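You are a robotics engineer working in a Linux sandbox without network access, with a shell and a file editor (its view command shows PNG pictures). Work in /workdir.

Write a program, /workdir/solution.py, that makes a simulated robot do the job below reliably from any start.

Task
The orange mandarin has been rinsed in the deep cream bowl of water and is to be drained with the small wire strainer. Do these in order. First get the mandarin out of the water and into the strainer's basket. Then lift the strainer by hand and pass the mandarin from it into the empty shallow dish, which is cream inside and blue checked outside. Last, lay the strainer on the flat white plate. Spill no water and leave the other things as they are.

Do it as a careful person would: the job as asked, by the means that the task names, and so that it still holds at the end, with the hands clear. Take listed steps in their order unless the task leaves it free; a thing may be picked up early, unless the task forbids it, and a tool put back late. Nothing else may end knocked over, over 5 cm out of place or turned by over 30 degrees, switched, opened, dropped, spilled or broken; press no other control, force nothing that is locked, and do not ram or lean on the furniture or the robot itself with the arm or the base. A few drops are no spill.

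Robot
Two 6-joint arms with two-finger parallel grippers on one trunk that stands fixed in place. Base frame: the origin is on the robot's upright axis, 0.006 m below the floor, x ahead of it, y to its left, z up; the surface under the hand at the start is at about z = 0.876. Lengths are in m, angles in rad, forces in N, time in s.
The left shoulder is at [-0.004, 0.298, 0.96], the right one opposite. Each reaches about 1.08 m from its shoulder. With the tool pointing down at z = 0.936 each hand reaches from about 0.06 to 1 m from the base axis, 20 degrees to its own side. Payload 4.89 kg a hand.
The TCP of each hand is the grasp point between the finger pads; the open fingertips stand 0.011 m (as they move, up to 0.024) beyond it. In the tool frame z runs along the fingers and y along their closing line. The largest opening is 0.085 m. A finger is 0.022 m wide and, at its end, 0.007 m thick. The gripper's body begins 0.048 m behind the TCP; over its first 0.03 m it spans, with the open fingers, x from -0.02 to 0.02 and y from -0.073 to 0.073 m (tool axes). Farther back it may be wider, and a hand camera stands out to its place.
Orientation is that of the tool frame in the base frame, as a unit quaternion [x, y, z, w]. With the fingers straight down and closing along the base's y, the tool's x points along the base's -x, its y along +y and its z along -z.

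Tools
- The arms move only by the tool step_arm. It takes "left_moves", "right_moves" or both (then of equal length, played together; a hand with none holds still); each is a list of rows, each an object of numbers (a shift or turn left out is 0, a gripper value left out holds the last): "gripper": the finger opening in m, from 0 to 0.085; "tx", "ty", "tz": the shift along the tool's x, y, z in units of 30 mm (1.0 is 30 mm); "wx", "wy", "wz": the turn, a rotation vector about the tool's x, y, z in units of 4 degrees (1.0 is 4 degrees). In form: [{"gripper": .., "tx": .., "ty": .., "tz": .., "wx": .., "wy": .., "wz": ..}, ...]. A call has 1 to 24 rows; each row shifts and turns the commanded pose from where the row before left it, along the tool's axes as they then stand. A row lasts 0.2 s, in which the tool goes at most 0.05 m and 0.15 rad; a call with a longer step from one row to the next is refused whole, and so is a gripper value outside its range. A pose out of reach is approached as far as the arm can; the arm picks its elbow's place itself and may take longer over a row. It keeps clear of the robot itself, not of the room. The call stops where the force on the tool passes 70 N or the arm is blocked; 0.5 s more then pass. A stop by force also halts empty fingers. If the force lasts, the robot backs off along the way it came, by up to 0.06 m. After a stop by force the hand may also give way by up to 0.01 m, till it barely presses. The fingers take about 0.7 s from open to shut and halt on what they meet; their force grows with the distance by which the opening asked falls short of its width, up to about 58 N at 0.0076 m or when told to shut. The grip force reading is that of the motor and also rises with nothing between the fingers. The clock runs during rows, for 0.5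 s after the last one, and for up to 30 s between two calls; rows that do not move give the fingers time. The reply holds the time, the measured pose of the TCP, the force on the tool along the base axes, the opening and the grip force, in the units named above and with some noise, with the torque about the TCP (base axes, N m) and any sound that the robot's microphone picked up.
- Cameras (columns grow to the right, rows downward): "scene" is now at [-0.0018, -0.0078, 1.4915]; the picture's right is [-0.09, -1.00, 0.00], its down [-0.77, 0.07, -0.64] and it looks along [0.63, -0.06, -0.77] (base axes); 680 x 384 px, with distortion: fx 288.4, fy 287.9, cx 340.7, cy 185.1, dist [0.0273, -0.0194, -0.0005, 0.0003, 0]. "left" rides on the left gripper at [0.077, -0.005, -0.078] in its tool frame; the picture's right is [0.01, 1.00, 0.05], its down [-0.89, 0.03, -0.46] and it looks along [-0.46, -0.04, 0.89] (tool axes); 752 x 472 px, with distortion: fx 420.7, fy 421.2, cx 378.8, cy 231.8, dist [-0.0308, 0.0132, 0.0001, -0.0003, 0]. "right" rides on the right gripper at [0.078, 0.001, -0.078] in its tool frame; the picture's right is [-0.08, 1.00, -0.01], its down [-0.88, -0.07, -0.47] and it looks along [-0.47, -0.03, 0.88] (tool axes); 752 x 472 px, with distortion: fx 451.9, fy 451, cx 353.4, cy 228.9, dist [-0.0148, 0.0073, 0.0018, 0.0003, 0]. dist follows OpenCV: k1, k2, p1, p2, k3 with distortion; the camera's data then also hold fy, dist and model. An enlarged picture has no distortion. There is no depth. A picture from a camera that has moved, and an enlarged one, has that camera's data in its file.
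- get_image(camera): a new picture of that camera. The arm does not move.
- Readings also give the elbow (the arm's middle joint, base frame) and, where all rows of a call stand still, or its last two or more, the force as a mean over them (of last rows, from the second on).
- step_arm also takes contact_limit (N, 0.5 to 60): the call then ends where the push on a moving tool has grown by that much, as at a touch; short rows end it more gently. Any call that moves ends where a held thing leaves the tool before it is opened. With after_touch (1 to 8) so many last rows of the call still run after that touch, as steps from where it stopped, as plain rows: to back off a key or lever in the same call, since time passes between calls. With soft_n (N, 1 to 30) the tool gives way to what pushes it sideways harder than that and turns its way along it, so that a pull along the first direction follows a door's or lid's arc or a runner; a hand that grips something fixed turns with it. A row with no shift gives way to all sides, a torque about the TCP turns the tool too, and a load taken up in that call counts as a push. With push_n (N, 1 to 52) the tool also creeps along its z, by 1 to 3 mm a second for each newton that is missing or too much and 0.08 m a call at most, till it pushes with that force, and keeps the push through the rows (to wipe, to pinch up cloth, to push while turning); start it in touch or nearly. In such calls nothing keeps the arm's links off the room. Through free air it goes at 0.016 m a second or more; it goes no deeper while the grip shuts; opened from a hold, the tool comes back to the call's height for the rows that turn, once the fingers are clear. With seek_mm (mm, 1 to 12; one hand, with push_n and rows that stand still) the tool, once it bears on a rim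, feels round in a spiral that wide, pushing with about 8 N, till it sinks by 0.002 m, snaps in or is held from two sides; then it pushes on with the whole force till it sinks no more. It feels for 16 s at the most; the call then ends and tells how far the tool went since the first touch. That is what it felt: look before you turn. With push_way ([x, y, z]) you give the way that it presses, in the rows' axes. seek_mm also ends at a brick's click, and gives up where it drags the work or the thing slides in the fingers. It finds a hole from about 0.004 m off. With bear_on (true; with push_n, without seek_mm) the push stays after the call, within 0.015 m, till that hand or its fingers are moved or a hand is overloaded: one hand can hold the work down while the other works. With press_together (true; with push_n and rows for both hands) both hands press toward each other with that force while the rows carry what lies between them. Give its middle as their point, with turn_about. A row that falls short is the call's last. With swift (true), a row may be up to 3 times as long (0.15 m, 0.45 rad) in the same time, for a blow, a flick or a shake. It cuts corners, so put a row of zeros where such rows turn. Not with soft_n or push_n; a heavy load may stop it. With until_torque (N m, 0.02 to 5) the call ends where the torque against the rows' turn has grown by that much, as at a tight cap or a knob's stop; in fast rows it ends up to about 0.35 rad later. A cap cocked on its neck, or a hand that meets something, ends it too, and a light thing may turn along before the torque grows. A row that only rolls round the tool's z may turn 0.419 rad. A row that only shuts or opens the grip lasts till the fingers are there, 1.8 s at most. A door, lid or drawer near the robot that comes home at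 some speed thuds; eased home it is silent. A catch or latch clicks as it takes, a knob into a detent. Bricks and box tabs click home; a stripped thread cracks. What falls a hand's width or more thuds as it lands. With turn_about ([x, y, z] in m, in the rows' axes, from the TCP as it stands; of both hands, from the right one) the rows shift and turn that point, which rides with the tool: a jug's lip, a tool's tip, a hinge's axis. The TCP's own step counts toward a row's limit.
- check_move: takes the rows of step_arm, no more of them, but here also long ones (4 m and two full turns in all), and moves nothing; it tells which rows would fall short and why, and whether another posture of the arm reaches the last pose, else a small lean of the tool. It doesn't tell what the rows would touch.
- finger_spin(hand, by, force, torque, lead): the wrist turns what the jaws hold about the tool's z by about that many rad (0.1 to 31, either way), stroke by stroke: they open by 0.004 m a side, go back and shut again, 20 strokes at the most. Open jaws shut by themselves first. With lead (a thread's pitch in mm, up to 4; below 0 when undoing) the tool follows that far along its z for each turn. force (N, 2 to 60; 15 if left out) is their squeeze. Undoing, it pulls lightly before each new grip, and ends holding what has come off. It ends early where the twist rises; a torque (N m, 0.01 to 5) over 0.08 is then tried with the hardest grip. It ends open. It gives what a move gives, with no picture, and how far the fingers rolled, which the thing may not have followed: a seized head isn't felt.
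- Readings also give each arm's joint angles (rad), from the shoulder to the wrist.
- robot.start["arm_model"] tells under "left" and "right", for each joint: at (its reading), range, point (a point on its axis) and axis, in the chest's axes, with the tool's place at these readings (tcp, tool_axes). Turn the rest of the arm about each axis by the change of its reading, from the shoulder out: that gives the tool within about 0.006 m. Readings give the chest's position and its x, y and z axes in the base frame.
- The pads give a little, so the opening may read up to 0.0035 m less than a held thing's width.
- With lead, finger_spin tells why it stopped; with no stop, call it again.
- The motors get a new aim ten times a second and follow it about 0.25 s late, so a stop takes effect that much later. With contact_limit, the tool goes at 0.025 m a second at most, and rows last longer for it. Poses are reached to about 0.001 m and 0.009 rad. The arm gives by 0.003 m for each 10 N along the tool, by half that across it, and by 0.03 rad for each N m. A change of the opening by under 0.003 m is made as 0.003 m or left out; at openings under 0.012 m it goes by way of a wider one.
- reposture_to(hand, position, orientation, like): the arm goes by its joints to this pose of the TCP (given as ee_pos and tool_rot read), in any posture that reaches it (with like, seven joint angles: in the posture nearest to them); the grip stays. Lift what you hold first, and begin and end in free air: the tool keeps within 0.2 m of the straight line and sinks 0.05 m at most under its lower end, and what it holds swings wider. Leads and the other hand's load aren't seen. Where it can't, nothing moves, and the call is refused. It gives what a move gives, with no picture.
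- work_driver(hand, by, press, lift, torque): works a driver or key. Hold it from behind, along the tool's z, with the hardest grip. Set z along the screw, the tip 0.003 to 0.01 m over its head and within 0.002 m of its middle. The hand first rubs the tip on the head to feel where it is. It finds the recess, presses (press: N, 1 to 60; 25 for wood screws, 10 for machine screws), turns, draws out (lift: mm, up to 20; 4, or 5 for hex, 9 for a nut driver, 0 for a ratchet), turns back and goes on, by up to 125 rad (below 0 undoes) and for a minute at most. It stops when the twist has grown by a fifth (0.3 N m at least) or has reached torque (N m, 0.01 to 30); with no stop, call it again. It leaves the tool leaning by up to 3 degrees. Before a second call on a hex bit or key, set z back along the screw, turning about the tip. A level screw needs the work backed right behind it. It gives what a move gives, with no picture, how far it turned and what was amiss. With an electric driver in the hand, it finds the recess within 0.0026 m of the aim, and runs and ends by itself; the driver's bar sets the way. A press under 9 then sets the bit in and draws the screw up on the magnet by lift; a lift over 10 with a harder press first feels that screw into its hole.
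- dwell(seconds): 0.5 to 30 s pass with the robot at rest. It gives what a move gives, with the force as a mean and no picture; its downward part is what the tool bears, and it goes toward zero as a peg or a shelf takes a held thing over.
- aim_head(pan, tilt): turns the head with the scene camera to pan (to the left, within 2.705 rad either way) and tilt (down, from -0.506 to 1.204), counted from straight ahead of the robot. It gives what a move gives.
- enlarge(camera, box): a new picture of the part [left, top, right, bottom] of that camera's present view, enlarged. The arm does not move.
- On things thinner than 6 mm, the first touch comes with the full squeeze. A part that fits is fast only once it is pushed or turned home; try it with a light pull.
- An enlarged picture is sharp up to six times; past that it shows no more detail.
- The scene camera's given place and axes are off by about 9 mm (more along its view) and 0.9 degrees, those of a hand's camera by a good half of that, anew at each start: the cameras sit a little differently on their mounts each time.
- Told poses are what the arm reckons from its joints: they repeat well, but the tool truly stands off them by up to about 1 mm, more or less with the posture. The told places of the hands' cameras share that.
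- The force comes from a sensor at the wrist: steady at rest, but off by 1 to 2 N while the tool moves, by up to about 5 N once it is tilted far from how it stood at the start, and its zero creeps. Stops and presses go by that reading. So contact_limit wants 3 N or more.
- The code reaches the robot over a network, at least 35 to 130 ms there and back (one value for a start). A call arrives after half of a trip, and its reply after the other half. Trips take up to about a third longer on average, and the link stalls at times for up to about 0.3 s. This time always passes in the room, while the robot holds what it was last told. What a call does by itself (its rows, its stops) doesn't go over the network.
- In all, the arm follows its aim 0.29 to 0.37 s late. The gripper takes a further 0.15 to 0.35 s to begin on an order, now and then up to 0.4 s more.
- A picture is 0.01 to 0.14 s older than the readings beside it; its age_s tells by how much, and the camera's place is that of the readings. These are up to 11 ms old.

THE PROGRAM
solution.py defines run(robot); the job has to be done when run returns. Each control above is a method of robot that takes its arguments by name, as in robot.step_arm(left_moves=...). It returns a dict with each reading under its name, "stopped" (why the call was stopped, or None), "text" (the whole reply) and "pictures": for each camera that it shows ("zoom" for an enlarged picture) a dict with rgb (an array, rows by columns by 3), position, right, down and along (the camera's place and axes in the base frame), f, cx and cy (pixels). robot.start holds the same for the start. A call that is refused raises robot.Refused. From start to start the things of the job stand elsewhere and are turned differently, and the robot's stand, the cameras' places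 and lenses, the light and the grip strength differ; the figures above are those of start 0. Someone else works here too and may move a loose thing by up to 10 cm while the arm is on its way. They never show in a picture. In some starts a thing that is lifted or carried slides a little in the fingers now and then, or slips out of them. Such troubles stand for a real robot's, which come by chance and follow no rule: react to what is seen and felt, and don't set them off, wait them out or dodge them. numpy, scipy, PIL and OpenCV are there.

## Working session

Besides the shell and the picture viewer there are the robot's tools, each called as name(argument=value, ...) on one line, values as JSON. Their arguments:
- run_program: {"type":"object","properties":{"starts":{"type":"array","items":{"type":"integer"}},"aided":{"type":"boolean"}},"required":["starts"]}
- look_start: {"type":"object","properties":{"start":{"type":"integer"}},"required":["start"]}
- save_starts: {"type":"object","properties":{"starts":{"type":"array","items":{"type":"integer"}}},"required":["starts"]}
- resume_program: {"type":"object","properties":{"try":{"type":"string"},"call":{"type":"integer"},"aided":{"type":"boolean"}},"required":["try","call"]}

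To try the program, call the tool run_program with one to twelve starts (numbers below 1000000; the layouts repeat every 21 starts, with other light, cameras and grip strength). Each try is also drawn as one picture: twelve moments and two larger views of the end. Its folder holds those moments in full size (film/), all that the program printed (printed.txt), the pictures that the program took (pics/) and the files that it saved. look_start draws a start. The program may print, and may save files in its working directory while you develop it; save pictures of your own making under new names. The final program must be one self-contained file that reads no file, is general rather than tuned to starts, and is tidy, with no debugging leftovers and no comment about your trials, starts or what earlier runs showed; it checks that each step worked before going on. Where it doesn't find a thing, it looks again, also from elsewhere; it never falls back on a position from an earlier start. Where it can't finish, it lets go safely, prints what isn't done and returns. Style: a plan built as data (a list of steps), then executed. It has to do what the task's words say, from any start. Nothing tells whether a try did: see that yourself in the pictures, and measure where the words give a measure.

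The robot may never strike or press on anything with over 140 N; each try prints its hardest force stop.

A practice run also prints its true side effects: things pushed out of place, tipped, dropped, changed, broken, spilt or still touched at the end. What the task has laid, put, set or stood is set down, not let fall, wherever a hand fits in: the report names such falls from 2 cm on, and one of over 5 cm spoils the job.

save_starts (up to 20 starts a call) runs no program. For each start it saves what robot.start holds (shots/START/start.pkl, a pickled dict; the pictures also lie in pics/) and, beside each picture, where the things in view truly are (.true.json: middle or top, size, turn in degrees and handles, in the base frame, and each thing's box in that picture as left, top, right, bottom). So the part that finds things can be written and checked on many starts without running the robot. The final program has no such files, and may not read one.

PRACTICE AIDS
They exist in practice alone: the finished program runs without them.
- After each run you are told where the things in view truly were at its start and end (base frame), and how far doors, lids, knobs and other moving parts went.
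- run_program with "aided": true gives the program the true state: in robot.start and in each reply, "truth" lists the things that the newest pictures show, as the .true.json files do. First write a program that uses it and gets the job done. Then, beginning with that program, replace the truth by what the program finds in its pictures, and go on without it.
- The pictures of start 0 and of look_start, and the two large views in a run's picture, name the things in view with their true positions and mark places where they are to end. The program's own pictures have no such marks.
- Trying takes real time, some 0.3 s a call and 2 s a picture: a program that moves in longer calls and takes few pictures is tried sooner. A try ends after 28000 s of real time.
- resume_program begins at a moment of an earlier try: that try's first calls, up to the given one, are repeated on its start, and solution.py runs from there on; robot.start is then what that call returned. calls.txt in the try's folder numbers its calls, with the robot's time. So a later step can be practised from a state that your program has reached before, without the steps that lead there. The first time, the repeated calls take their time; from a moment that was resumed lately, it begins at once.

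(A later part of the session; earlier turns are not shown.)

```bash
cd /workdir/dev; ls; wc -l p*.py dbg.py; cat build.sh; cat p1_geom.py p2_shapes.py p3_view.py
```

```text
V.py
base.py
build.sh
cams.pkl
data.py
dbg.py
e1.py
e2.py
e3.py
e4.py
f1.py
f2.py
f3.py
f4.py
f5.py
f6.py
mont.py
p1_geom.py
p2_shapes.py
p3_view.py
p4_find.py
p5_hand.py
p6_job.py
   75 p1_geom.py
   70 p2_shapes.py
  141 p3_view.py
  180 p4_find.py
  176 p5_hand.py
  545 p6_job.py
   60 dbg.py
 1247 total
cd /workdir/dev; cat p1_geom.py p2_shapes.py p3_view.py p4_find.py p5_hand.py p6_job.py > V.py
if [ "$1" = final ]; then cp V.py ../solution.py; else cat V.py dbg.py > ../solution.py; fi; python3 -c "import V"
import itertools
from collections import namedtuple

import cv2
import numpy as np
from scipy import ndimage
from scipy.optimize import least_squares
from scipy.spatial.transform import Rotation

X, Y, Z = np.eye(3)
DEG = np.pi / 180
HANDS = ("left", "right")


# ---------------------------------------------------------------- geometry
# Poses are 4 x 4 matrices; lengths are in m and angles in rad.

def unit(v):
    return v / (np.linalg.norm(v, axis=-1, keepdims=True) + 1e-12)


def wrap(angle):
    return (angle + np.pi) % (2 * np.pi) - np.pi


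def make_pose(position=(0, 0, 0), rotation=None):
    pose = np.eye(4)
    pose[:3, 3] = position
    if rotation is not None:
        pose[:3, :3] = rotation
    return pose


def shift(x=0.0, y=0.0, z=0.0):
    return make_pose((x, y, z))


def turn(rotvec):
    return make_pose(rotation=cv2.Rodrigues(np.asarray(rotvec, float))[0])


def inverse(pose):
    back = pose[:3, :3].T
    return make_pose(-back @ pose[:3, 3], back)


def place(pose):
    return pose[:3, 3]


def heading(pose):
    return np.arctan2(pose[1, 0], pose[0, 0])


def transform(pose, points):
    return np.asarray(points) @ pose[:3, :3].T + pose[:3, 3]


def turn_between(a, b):
    """Rotation vector from pose a to pose b, in the axes of a."""
    return Rotation.from_matrix(a[:3, :3].T @ b[:3, :3]).as_rotvec()


def apart(a, b):
    """Horizontal distance between two points."""
    return float(np.hypot(a[0] - b[0], a[1] - b[1]))


def glide(a, b, stride, swing):
    """Evenly spaced poses on the straight way from a (left out) to b."""
    way, spin = place(b) - place(a), turn_between(a, b)
    n = int(max(np.linalg.norm(way) / stride, np.linalg.norm(spin) / swing)) + 1
    return [shift(*way * i / n) @ a @ turn(spin * i / n) for i in range(1, n + 1)]


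# ---------------------------------------------------------------- shapes
# An outline is an array of short strokes (n x 2 x 3) in the thing's own frame.

def polyline(corners, spacing):
    strokes = []
    for a, b in zip(corners, corners[1:]):
        n = max(1, round(np.linalg.norm(np.subtract(b, a)) / spacing))
        points = np.linspace(a, b, n + 1)
        strokes += zip(points, points[1:])
    return np.array(strokes)


def circle(radius, n=48):
    angles = np.linspace(0, 2 * np.pi, n + 1)
    return polyline(radius * np.stack([np.cos(angles), np.sin(angles), 0 * angles], 1), 1.0)


def mirrored(*parts):
    half = np.concatenate(parts)
    return np.concatenate([half, half * [1, -1, 1]])


OPEN_FINGERS = mirrored(*(polyline(edge, spacing) for edge, spacing in (
    ([(-0.006, 0.0427, 0.0104), (0.006, 0.0427, 0.0104)], 0.002),
    ([(-0.011, 0.0427, 0.005), (-0.011, 0.0427, -0.016)], 0.003),
    ([(0.010, 0.0432, 0.0084), (0.010, 0.0488, 0.0084)], 0.0007),
    ([(0.011, 0.0493, 0.006), (0.011, 0.0493, -0.020)], 0.003),
    ([(0.011, 0.0442, 0.006), (0.011, 0.0442, -0.020)], 0.005),
    ([(0.011, 0.0427, 0.006), (0.011, 0.0427, -0.020)], 0.005))))

# The strainer's frame lies in the middle of its rim: z out of the basket, the handle along -x.
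BASKET_RADIUS = 0.0337
STRAINER_RIM = circle(BASKET_RADIUS, 36)
STRAINER_HANDLE = mirrored(polyline([(-0.037, 0.0097, -0.0015), (-0.056, 0.0061, -0.0015), (-0.134, 0.008, -0.0005),
                                     (-0.1405, 0.0057, -0.0005), (-0.143, 0, -0.0005)], 0.005))
STRAINER_EAR = mirrored(polyline([(0.037, 0.0073, -0.003), (0.0435, 0.0067, -0.003), (0.0465, 0.004, -0.003),
                                  (0.0465, 0, -0.003)], 0.005))
STRAINER = np.concatenate([STRAINER_RIM, STRAINER_HANDLE, STRAINER_EAR])
BASKET_BODY = np.concatenate([circle(radius, 12)[:, 0] - depth * Z for radius, depth in (
    (0.036, -0.002), (0.036, 0.004), (0.030, 0.018), (0.025, 0.028), (0.016, 0.035), (0.004, 0.037))])
STRAINER_BODY = np.concatenate([BASKET_BODY, STRAINER_HANDLE[::2, 1] - 0.001 * Z, STRAINER_EAR[:, 1] - 0.001 * Z])
HANDLE_SLOPE = 14 * DEG
STRAINER_LYING = shift(z=0.038) @ turn(-HANDLE_SLOPE * Y)

Vessel = namedtuple("Vessel", "radius height floor")
VESSELS = {"bowl": Vessel(0.0747, 0.066, 0.008), "dish": Vessel(0.066, 0.030, 0.004), "plate": Vessel(0.095, 0.020, 0.006)}
FRUIT_RADIUS, FRUIT_HALF_HEIGHT = 0.0305, 0.023
FRUIT_SEAT = np.array([0, 0, 0.011])
FRUIT_BODY = np.concatenate([circle(0.03, 8)[:, 0], circle(0.018, 8)[:, 0] - FRUIT_HALF_HEIGHT * Z])


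def fingertip_reach(opening):
    """How far the fingertips stand beyond the TCP."""
    return float(np.interp(opening, (0.018, 0.04, 0.06, 0.075, 0.085), (0.024, 0.0224, 0.019, 0.015, 0.011)))


def hand_parts(opening):
    """Corner points, in the tool's frame, of each finger, each linkage, the palm and the camera."""
    def slab(x, y, z):
        return list(itertools.product(x, y, [z]))

    half, tip, pad = opening / 2, fingertip_reach(opening), (-0.011, 0.011)
    finger = np.array(slab(pad, (half, half + 0.008), tip) + slab(pad, (half, half + 0.015), tip - 0.02)
                      + slab(pad, (half, half + 0.015), tip - 0.04))
    link = np.array(slab(pad, (half, half + 0.03), tip - 0.042) + slab((-0.02, 0.02), (half, 0.06 + 0.3 * half), -0.045))
    palm = np.concatenate([circle(0.043, 6)[:, 0] + depth * Z for depth in (-0.075, -0.14)])
    camera = np.array([corner for z in (-0.07, -0.11) for corner in slab((0.06, 0.11), (-0.022, 0.022), z)])
    return [finger, finger * [1, -1, 1], link, link * [1, -1, 1], palm, camera]


# ---------------------------------------------------------------- pictures

class View:
    """A picture with its camera."""

    def __init__(self, picture, correction=None):
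        self.rgb = np.asarray(picture["rgb"], np.float32)
        axes = Rotation.from_matrix(np.array([picture[k] for k in ("right", "down", "along")]).T)
        self.camera = make_pose(picture["position"], axes.as_matrix())
        if correction is not None:
            self.camera = self.camera @ correction
        self.focal = np.array([picture["f"], picture.get("fy", picture["f"])])
        self.centre = np.array([picture["cx"], picture["cy"]])
        self.dist = np.array(picture.get("dist", np.zeros(5)), float)
        tone = cv2.GaussianBlur(np.log(self.rgb + 0.3 * np.median(self.rgb) + 5), (0, 0), 0.9)
        gx, gy = cv2.Sobel(tone, -1, 1, 0), cv2.Sobel(tone, -1, 0, 1)
        power = (gx * gx + gy * gy).sum(2) + 1e-9
        # Edge contrast in units of the picture's grain, and edge direction as a doubled angle.
        self.contrast = np.sqrt(power) / max(float(np.sqrt(np.median(power))), 0.02)
        self.direction = np.dstack([(gx * gx - gy * gy).sum(2), 2 * (gx * gy).sum(2)]) / power[..., None]
        self.colour = self.white_balanced()
        red, green, blue = np.moveaxis(self.colour, 2, 0)
        self.hue = (green - blue) / np.maximum(red - blue, 0.01)
        orange = (blue < 0.47 * red) & (self.hue > 0.17) & (self.hue < 0.72) & (red > 0.25)
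        self.orange = cv2.morphologyEx(orange.astype(np.uint8), cv2.MORPH_OPEN, np.ones((3, 3)))
        self.clear = np.pad(np.ones(np.subtract(orange.shape, 6), np.uint8), 3)

    def white_balanced(self):
        """The picture, scaled so that its usual pale colour is (1, 1, 1)."""
        smooth = cv2.GaussianBlur(self.rgb, (0, 0), 1.0) + 1
        some = smooth.reshape(-1, 3)[::7]
        pale = (some.min(1) > 0.55 * some.max(1)) & (some.mean(1) > 0.5 * some.mean())
        return smooth / np.median(some[pale] if pale.any() else some, 0)

    def project(self, points):
        local = transform(inverse(self.camera), points)
        depth = np.maximum(local[..., 2], 1e-3)
        x, y = local[..., 0] / depth, local[..., 1] / depth
        k1, k2, p1, p2, k3 = self.dist
        r2 = np.minimum(x * x + y * y, 2.5)
        gain = 1 + r2 * (k1 + r2 * (k2 + r2 * k3))
        return np.stack([x * gain + 2 * p1 * x * y + p2 * (r2 + 2 * x * x),
                         y * gain + 2 * p2 * x * y + p1 * (r2 + 2 * y * y)], -1) * self.focal + self.centre

    def rays(self, pixels):
        bent = ((np.asarray(pixels, float) - self.centre) / self.focal).reshape(-1, 1, 2)
        flat = cv2.undistortPoints(bent, np.eye(3), self.dist)[:, 0]
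        return unit(np.column_stack([flat, np.ones(len(flat))])) @ self.camera[:3, :3].T

    def pixels_per_metre(self, point):
        return self.focal[0] / max(transform(inverse(self.camera), point)[2], 0.05)

    def hide(self, pixels):
        """Mark the hull of these pixels as covered by something near."""
        hull = cv2.convexHull(np.clip(pixels, -5000, 5000).astype(np.int32).reshape(-1, 1, 2))
        cv2.fillConvexPoly(self.clear, hull, 0)
        cv2.polylines(self.clear, [hull], True, 0, 5)

    def shows(self, pixels):
        return self.sample(self.clear, pixels) > 0

    def sample(self, image, pixels):
        """Values of an image at pixels (... x n x 2); zero outside the picture."""
        grid = pixels.reshape(-1, pixels.shape[-2], 2).astype(np.float32)
        values = [cv2.remap(image, grid[i:i + 30000], None, cv2.INTER_LINEAR) for i in range(0, len(grid), 30000)]
        return np.concatenate(values).reshape(pixels.shape[:-1] + image.shape[2:])

    def edges(self, blur, levelled):
        """Field of oriented edges; levelled, every clear edge counts the same."""
        weight = self.contrast ** 2 / (self.contrast ** 2 + 12) if levelled else self.contrast
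        return cv2.GaussianBlur(self.direction * weight[..., None], (0, 0), max(blur, 0.3))

    def strokes(self, outline):
        """Middles and normals, in the picture, of an outline's strokes."""
        ends = self.project(outline)
        along = unit(ends[..., 1, :] - ends[..., 0, :])
        return ends.mean(-2), along[..., ::-1] * [1, -1]

    def response(self, field, pixels, normals):
        value = self.sample(field, pixels)
        nx, ny = normals[..., 0], normals[..., 1]
        return value[..., 0] * (nx * nx - ny * ny) + value[..., 1] * 2 * nx * ny


Fit = namedtuple("Fit", "pose scale support")


def fit_outline(view, outline, guess, spread, reach=0.006, width=0.001):
    """Pull an outline onto the picture's edges.

    spread tells how far the guess may be off: shift (3) and turn (3) in its own axes, and scale.
    The result's support is the share of the visible strokes that then lie on an edge.
    """
    spread = np.array(spread, float)
    zoom = view.pixels_per_metre(place(guess))
    field = view.edges(width * zoom, levelled=False)
    slack = max(1.0, 0.8 * width * zoom)

    def posed(x):
        d = x * spread
        return guess @ shift(*d[:3]) @ turn(d[3:6]), 1 + d[6]

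    def strokes(x):
        pose, scale = posed(x)
        return view.strokes(transform(pose, outline * scale))

    def nearest_edges(x, span):
        middles, normals = strokes(x)
        offsets = np.linspace(-1, 1, 41) * max(span * zoom, 3 * slack)
        profile = view.response(field, middles[:, None] + offsets[:, None] * normals[:, None], normals[:, None])
        crest = (profile[:, 1:-1] >= profile[:, :-2]) & (profile[:, 1:-1] > profile[:, 2:])
        profile = np.maximum(profile[:, 1:-1] * crest, 0)
        best = (np.sqrt(profile) * np.exp(-(offsets[1:-1] / offsets[-1]) ** 2)).argmax(1)
        weight = np.clip((profile[np.arange(len(best)), best] - 1.0) / 2.0, 0, 1) * view.shows(middles)
        return middles, normals, offsets[best + 1], weight

    x = np.zeros(7)
    for span in (reach, reach * 0.6, reach * 0.35, reach * 0.2):
        middles, normals, gaps, weight = nearest_edges(x, span)

        def misfit(trial):
            miss = (((strokes(trial)[0] - middles) * normals).sum(1) - gaps) / max(slack, 0.25 * span * zoom)
            return np.concatenate([weight * np.sign(miss) * np.sqrt(np.log1p(4 * miss * miss)), trial])

        x = least_squares(misfit, x, max_nfev=15).x
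    middles, _, gaps, weight = nearest_edges(x, 0.0)
    shown = max(view.shows(middles).sum(), len(outline) / 4)
    return Fit(*posed(x), float((weight * (np.abs(gaps) < 1.6 * slack)).sum() / shown))


def mounting_error(view, tool):
    """Correction of a hand camera's told pose, in the tool's frame, from where it sees the open fingers."""
    span = np.arange(-0.012, 0.0121, 0.001)
    shifts = np.array(list(itertools.product(span, span, span[::2])))
    middles, normals = view.strokes(transform(tool, OPEN_FINGERS + shifts[:, None, None]))
    scores = view.response(view.edges(2.0, levelled=True), middles, normals).mean(1)
    best = shifts[scores.argmax()]
    fit = fit_outline(view, OPEN_FINGERS, tool @ shift(*best), (0.005,) * 3 + (0.3 * DEG,) * 3 + (0,), 0.0015, 0.0001)
    return inverse(fit.pose) @ tool, fit.support
```

```bash
cd /workdir/dev; cat p4_find.py p5_hand.py
```

```text
# ---------------------------------------------------------------- finding things

WORK_AREA = ((0.24, 1.06), (-0.66, 0.72))
STRAINER_SPREAD = (0.01, 0.01, 0.002, 0.08, 0.05, 0.1, 0.015)
RIM_SPREAD = (0.01, 0.01, 0, 0, 0, 0, 0.015)
GOOD_SUPPORT = 0.6


def plane_grid(region, level, step):
    xs, ys = np.meshgrid(*(np.arange(low, high, step) for low, high in region), indexing="ij")
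    return np.stack([xs, ys, np.full(xs.shape, level)], -1)


def around(point, radius):
    return [(value - radius, value + radius) for value in point[:2]]


def match(view, field, outlines):
    """Mean edge response of placed outlines (... x n x 2 x 3) over their visible strokes."""
    middles, normals = view.strokes(outlines)
    shown = view.shows(middles)
    return (view.response(field, middles, normals) * shown).sum(-1) / np.maximum(shown.sum(-1), 0.6 * shown.shape[-1])


def best_places(view, outlines, region, level, count, step=0.004):
    """Places on the plane z = level where one of the outlines matches best, the best first."""
    grid = plane_grid(region, level, step)
    shown = ndimage.binary_dilation(view.shows(view.project(grid)), iterations=12)
    if not shown.any():
        return []
    cells = grid[shown]
    field = view.edges(0.7 * step * view.pixels_per_metre(cells.mean(0)), levelled=True)
    scores = np.zeros(shown.shape)
    for outline in outlines:
        chunks = np.array_split(cells, len(cells) // 2000 + 1)
        scores[shown] = np.maximum(scores[shown],
                                   np.concatenate([match(view, field, c[:, None, None] + outline) for c in chunks]))
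    peaks = (scores == ndimage.maximum_filter(scores, 5)) & (scores > 0.05)
    return grid[peaks][np.argsort(-scores[peaks])[:count]]


def best_fit(fits):
    sound = [fit for fit in fits if fit.support > GOOD_SUPPORT and abs(fit.scale - 1) < 0.1]
    return max(sound, key=lambda fit: fit.support, default=None)


def find_strainer(view, region, level, guess=None):
    """Fit of the strainer near the guess, or else anywhere in the region; None if it isn't seen."""
    def turned(outline, n):
        return np.array([transform(turn(2 * np.pi * k / n * Z) @ STRAINER_LYING, outline) for k in range(n)])

    fits = [] if guess is None else [fit_outline(view, STRAINER, guess, STRAINER_SPREAD)]
    if fits and fits[0].support > 0.75:
        return best_fit(fits)
    whole = turned(STRAINER, 120)
    starts = []
    for point in best_places(view, turned(circle(BASKET_RADIUS, 18), 4), region, level, 20):
        field = view.edges(0.002 * view.pixels_per_metre(point), levelled=True)
        rim, wires = (match(view, field, part + point) for part in np.split(whole, [len(STRAINER_RIM)], 1))
        scores = np.minimum(rim, wires) + (rim + wires) / 2
        starts.append((scores.max(), shift(*point) @ turn(2 * np.pi * scores.argmax() / len(whole) * Z)))
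    starts.sort(key=lambda start: -start[0])
    return best_fit(fits + [fit_outline(view, STRAINER, pose @ STRAINER_LYING, STRAINER_SPREAD) for _, pose in starts[:3]])


def has_vessel_colour(view, name, rim):
    """Whether the inside of a rim looks like that vessel, against the counter round it."""
    def colours(radii, depth):
        pixels = view.project(transform(rim, np.concatenate([circle(r * vessel.radius)[:, 0] for r in radii]) - depth * Z))
        return np.log(view.sample(view.colour, pixels)[view.shows(pixels)])

    vessel = VESSELS[name]
    inside, outside = colours((0.45, 0.6, 0.75, 0.88), 0), colours((1.3, 1.5, 1.7), vessel.height)
    if min(len(inside), len(outside)) < 8:
        return False
    change = np.median(inside, 0) - np.median(outside, 0)
    if name == "bowl":
        return change[0] - change[2] > 0.1
    return change.mean() > 0.02 and np.subtract(*np.percentile(inside.mean(1), (75, 25))) < 0.4


def find_vessel(view, name, region, level, guess=None):
    """Fit of a vessel's rim near the guess, or else anywhere in the region; None if it isn't seen."""
    def fitted(points):
        fits = [fit_outline(view, circle(vessel.radius), shift(x, y, top), RIM_SPREAD, width=0.0012) for x, y, _ in points]
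        return [fit for fit in fits if has_vessel_colour(view, name, fit.pose)]

    vessel = VESSELS[name]
    top = level + vessel.height
    near = [] if guess is None else fitted([place(guess)])
    if near and near[0].support > 0.8:
        return best_fit(near)
    return best_fit(near + fitted(best_places(view, [circle(vessel.radius, 30)], region, top, 4)))


class Sighting(namedtuple("Sighting", "origin ray sine hull")):
    """The cone under which a camera sees a round orange thing; sine is that of its half angle."""

    def at_height(self, z):
        return self.origin + self.ray * (z - self.origin[2]) / min(self.ray[2], -0.05)

    def radius_at(self, point):
        return self.sine * np.linalg.norm(point - self.origin)


def orange_sightings(view):
    sightings = []
    for contour in cv2.findContours(view.orange, cv2.RETR_EXTERNAL, cv2.CHAIN_APPROX_NONE)[0]:
        if cv2.contourArea(contour) < 120:
            continue
        filled = cv2.fillConvexPoly(np.zeros_like(view.orange), cv2.convexHull(contour), 1)
        peel = (filled & view.orange) > 0
        hull = cv2.findContours(filled, cv2.RETR_EXTERNAL, cv2.CHAIN_APPROX_NONE)[0][0][:, 0]
        free = view.shows(hull)
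        if peel.sum() < 0.55 * filled.sum() or not 0.24 < np.median(view.hue[peel]) < 0.64 or free.mean() < 0.25:
            continue
        rays = view.rays(hull[free])
        axis = np.linalg.lstsq(rays, np.ones(len(rays)), rcond=None)[0]
        sine = np.sqrt(max(1 - 1 / (axis @ axis), 1e-9))
        if np.linalg.norm(np.cross(rays, unit(axis)), axis=1).std() < 0.14 * sine:
            sightings.append(Sighting(place(view.camera), unit(axis), sine, hull))
    return sightings


def find_mandarin(view, level):
    """Sighting of an orange thing as large as the mandarin, were its middle at that level; or None."""
    def misfit(sighting):
        point = sighting.at_height(level)
        inside = all(low < value < high for value, (low, high) in zip(point, WORK_AREA))
        return abs(sighting.radius_at(point) / (0.95 * FRUIT_RADIUS) - 1) if inside else 1

    return min((s for s in orange_sightings(view) if misfit(s) < 0.22), key=misfit, default=None)


class Clutter:
    """Where the counter was seen to be bare, and how high things may stand elsewhere."""

    STEP = 0.005
    UNKNOWN = 0.10

    def __init__(self):
        self.cells = plane_grid(WORK_AREA, 0.0, self.STEP)
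        self.sheets = []

    def add(self, view, level):
        """Note the large, smooth, counter-coloured stretches of a picture; the last few pictures count."""
        tint = np.log(view.colour)
        plain = (view.contrast < 3.5) & (tint.mean(2) > -0.9) & (np.ptp(tint, axis=2) < 0.4) & (view.clear > 0)
        plain = cv2.blur(plain.astype(np.float32), (5, 5))
        sheet = ndimage.binary_opening(view.sample(plain, view.project(self.cells + level * Z)) > 0.9, iterations=3)
        labels = ndimage.label(sheet)[0]
        large = np.bincount(labels.ravel()) * self.STEP ** 2 > 0.015
        self.sheets = self.sheets[-3:] + [sheet & large[labels]]

    def heights(self, things):
        bare = np.any(self.sheets, 0) if self.sheets else np.zeros(self.cells.shape[:2], bool)
        if "strainer" in things:
            local = transform(inverse(things["strainer"]), self.cells + place(things["strainer"])[2] * Z)
            bare |= np.hypot(local[..., 0], local[..., 1]) < 0.06
            bare |= (np.abs(local[..., 0] + 0.05) < 0.11) & (np.abs(local[..., 1]) < 0.03)
        if "mandarin" in things:
            bare |= self.distances(place(things["mandarin"])) < 0.045
        heights = np.where(bare, 0.0, self.UNKNOWN)
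        for name in ("plate", "dish", "bowl"):
            if name in things:
                heights[self.distances(place(things[name])) < VESSELS[name].radius + 0.008] = VESSELS[name].height
        return heights

    def distances(self, point):
        return np.linalg.norm(self.cells[..., :2] - point[:2], axis=-1)

    def risk(self, heights, points):
        """How much these points (z from the counter) crowd what stands there; unknown things may be tall."""
        index = np.round((points[:, :2] - self.cells[0, 0, :2]) / self.STEP).astype(int)
        top = heights[tuple(np.clip(index, 0, np.subtract(heights.shape, 1)).T)]
        touching = (top > 0) * np.clip((top + 0.01 - points[:, 2]) / 0.02, 0, 1)
        looming = (top == self.UNKNOWN) * np.clip((0.3 - points[:, 2]) / 0.2, 0, 1)
        return float(touching.sum() + 0.1 * looming.sum())


# ---------------------------------------------------------------- arms

Pace = namedtuple("Pace", "stride swing")  # shift and turn per row
BRISK, CAREFUL, SLOW, CREEP = Pace(0.04, 0.13), Pace(0.022, 0.09), Pace(0.005, 0.04), Pace(0.0012, 0.02)
FINGERS_DOWN = turn(np.pi * Y)
PARKING = {"left": (0.38, 0.48), "right": (0.36, -0.62)}
Load = namedtuple("Load", "name pose body")  # what a hand holds, its pose in the tool's frame, and its hull


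class Setback(Exception):
    """A step didn't go as planned; the plan may take it up again."""


class Link:
    """The robot with its latest readings."""

    def __init__(self, robot):
        self.robot = robot
        self.readings = dict(robot.start)

    def call(self, control, **arguments):
        try:
            reply = getattr(self.robot, control)(**arguments)
        except self.robot.Refused as refusal:
            raise Setback(f"{control} was refused: {refusal}") from refusal
        self.readings.update(reply)
        return reply

    def picture(self, camera, box=None):
        if box is None:
            return self.call("get_image", camera=camera)["pictures"][camera]
        return self.call("enlarge", camera=camera, box=[int(value) for value in box])["pictures"]["zoom"]


class Arm:
    """Closed-form geometry of an arm with its elbow up and its wrist as at the start."""

    MAX_ROLL = 2.9

    def __init__(self, model, chest):
        points, axes = np.array(model["point"]), np.array(model["axis"])

        def span(a, b):
            return np.linalg.norm(np.cross(points[b] - points[a], axes[1]))

        self.base = points[0] + chest
        self.offset = (points[5] - points[0]) @ axes[1]
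        self.stretch = span(1, 3) + span(3, 4)
        self.neck = (points[6] - points[5]) @ axes[5]
        self.hand = np.linalg.norm(points[5] + self.neck * axes[5] - model["tcp"])

    def posture(self, tool):
        """Strain (infinite out of reach), roll of the last joint, and the places of the three wrist joints."""
        pointing = tool[:3, 2]
        wrist = place(tool) - self.hand * pointing
        out = wrist - self.base
        bearing = np.arctan2(out[1], out[0]) - np.arcsin(self.offset / max(np.hypot(*out[:2]), 0.2))
        across = np.array([-np.sin(bearing), np.cos(bearing), 0])
        ahead = unit(np.cross(pointing, across))
        knuckle = wrist - abs(self.neck) * ahead
        forearm = knuckle - self.offset * across
        roll = np.arctan2(tool[:3, 1] @ ahead, -tool[:3, 0] @ ahead)
        slack = self.stretch - np.linalg.norm(forearm - self.base)
        sideways = abs(pointing @ across)
        if slack < 0.012 or np.hypot(*out[:2]) < 0.24 or sideways > 0.9 or abs(roll) > self.MAX_ROLL:
            strain = np.inf
        else:
            strain = 2 * max(0, 1 - slack / 0.1) ** 2 + sideways ** 4 + (roll / self.MAX_ROLL) ** 8 + 0.02 * roll ** 2
        return strain, roll, np.array([wrist, knuckle, forearm])

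    def strain(self, poses):
        """The worst strain along a way; infinite if the last joint would have to jump."""
        strains, rolls, _ = zip(*map(self.posture, poses))
        return np.inf if np.abs(np.diff(rolls)).max(initial=0) > np.pi else max(strains)

    def route(self, start, goal, height):
        """Poses up, across at that height or above, and down, turning the way that the joints allow."""
        a, b = (shift(z=max(0, height - pose[2, 3])) @ pose for pose in (start, goal))
        twist = (b @ inverse(a))[:2, :2]
        short = np.arctan2(twist[1, 0] - twist[0, 1], twist[0, 0] + twist[1, 1])
        steps = np.linspace(0, 1, 31)[1:]
        early, late = np.minimum(2 * steps, 1), np.maximum(2 * steps - 1, 0)
        for yaw in (short, short - np.copysign(2 * np.pi, short)):
            tilt = turn_between(turn(yaw * Z) @ a, b)
            for moved, turned in ((steps, steps), (late, early), (early, late)):
                across = [make_pose(place(a) + m * (place(b) - place(a)), (turn(t * yaw * Z) @ a @ turn(t * tilt))[:3, :3])
                          for m, t in zip(moved, turned)]
                if np.isfinite(self.strain(across + [goal])):
                    return [a] + across + [goal]
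        raise Setback("the arm has no way to that pose")


class Hand:
    def __init__(self, link, side):
        self.link, self.side = link, side
        self.arm = Arm(link.readings["arm_model"][side], np.array(link.readings["chest position"]))
        self.load = None
        self.correction = np.eye(4)
        view = View(link.picture(side))
        self.mount = inverse(self.tool) @ view.camera
        top_ray = view.rays([(view.centre[0], 0)])[0] @ self.tool[:3, :3]
        past_fingers = unit(np.array([0.011, self.mount[1, 3], 0.011]) - place(self.mount))
        self.gaze = unit(top_ray + past_fingers)

    @property
    def tool(self):
        readings = self.link.readings
        return make_pose(readings[self.side + "_ee_pos"], Rotation.from_quat(readings[self.side + "_tool_rot"]).as_matrix())

    @property
    def opening(self):
        return self.link.readings[self.side + "_grip_width"]

    @property
    def squeeze(self):
        return self.link.readings[self.side + "_grasp_force"]

    def hull(self):
        """Points of the hand and its load, in the tool's frame."""
        held = [transform(self.load.pose, self.load.body)] if self.load else []
        return np.concatenate(hand_parts(self.opening) + held)

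    def view(self):
        view = View(self.link.picture(self.side), self.correction)
        for part in hand_parts(self.opening)[:4]:
            view.hide(view.project(transform(self.tool, part)))
        return view

    def calibrate(self):
        """Correct the camera's told pose by the open fingers; tells whether they were clearly seen."""
        view = View(self.link.picture(self.side))
        error, support = mounting_error(view, self.tool)
        self.mount = error @ inverse(self.tool) @ view.camera
        self.correction = inverse(view.camera) @ self.tool @ self.mount
        return support > 0.85

    def play(self, rows, **options):
        for i in range(0, len(rows), 24):
            stopped = self.link.call("step_arm", **{self.side + "_moves": rows[i:i + 24]}, **options)["stopped"]
            if stopped:
                return stopped
        return None

    def set_opening(self, opening):
        self.play([{"gripper": float(np.clip(opening, 0, 0.085))}])

    def follow(self, poses, pace, **options):
        """Go through the poses, easing in and out; returns why the robot stopped early, or None."""
        poses = [self.tool, *poses]
        legs = [(place(b) - place(a), turn_between(a, b)) for a, b in zip(poses, poses[1:])]
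        marks = np.cumsum([0] + [max(np.linalg.norm(way) / pace.stride, np.linalg.norm(spin) / pace.swing, 1e-6)
                                 for way, spin in legs])
        ramp = [0.25, 0.6] if pace.stride > SLOW.stride else []
        progress = np.cumsum(ramp + [1] * int(marks[-1] + 1 - 2 * sum(ramp)) + ramp[::-1])
        rows, before = [], poses[0]
        for where in np.interp(progress / progress[-1] * marks[-1], marks, np.arange(len(poses))):
            i = min(int(where), len(legs) - 1)
            pose = shift(*legs[i][0] * (where - i)) @ poses[i] @ turn(legs[i][1] * (where - i))
            values = [*place(inverse(before) @ pose) / 0.03, *turn_between(before, pose) / (4 * DEG)]
            rows.append(dict(zip(("tx", "ty", "tz", "wx", "wy", "wz"), map(float, values))))
            before = pose
        return self.play(rows, **options)

    def move(self, poses, pace, **options):
        """Like follow, for ways on which nothing should be met."""
        stopped = self.follow(poses, pace, **options)
        if stopped:
            raise Setback(stopped)
        if np.linalg.norm(place(self.tool) - place(poses[-1])) > 0.012:
            raise Setback(f"the {self.side} hand fell short")

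    def lower_to_touch(self, pose):
        """Creep toward the pose; tells whether something was touched on the way."""
        return self.follow([pose], CREEP, contact_limit=3) is not None
```

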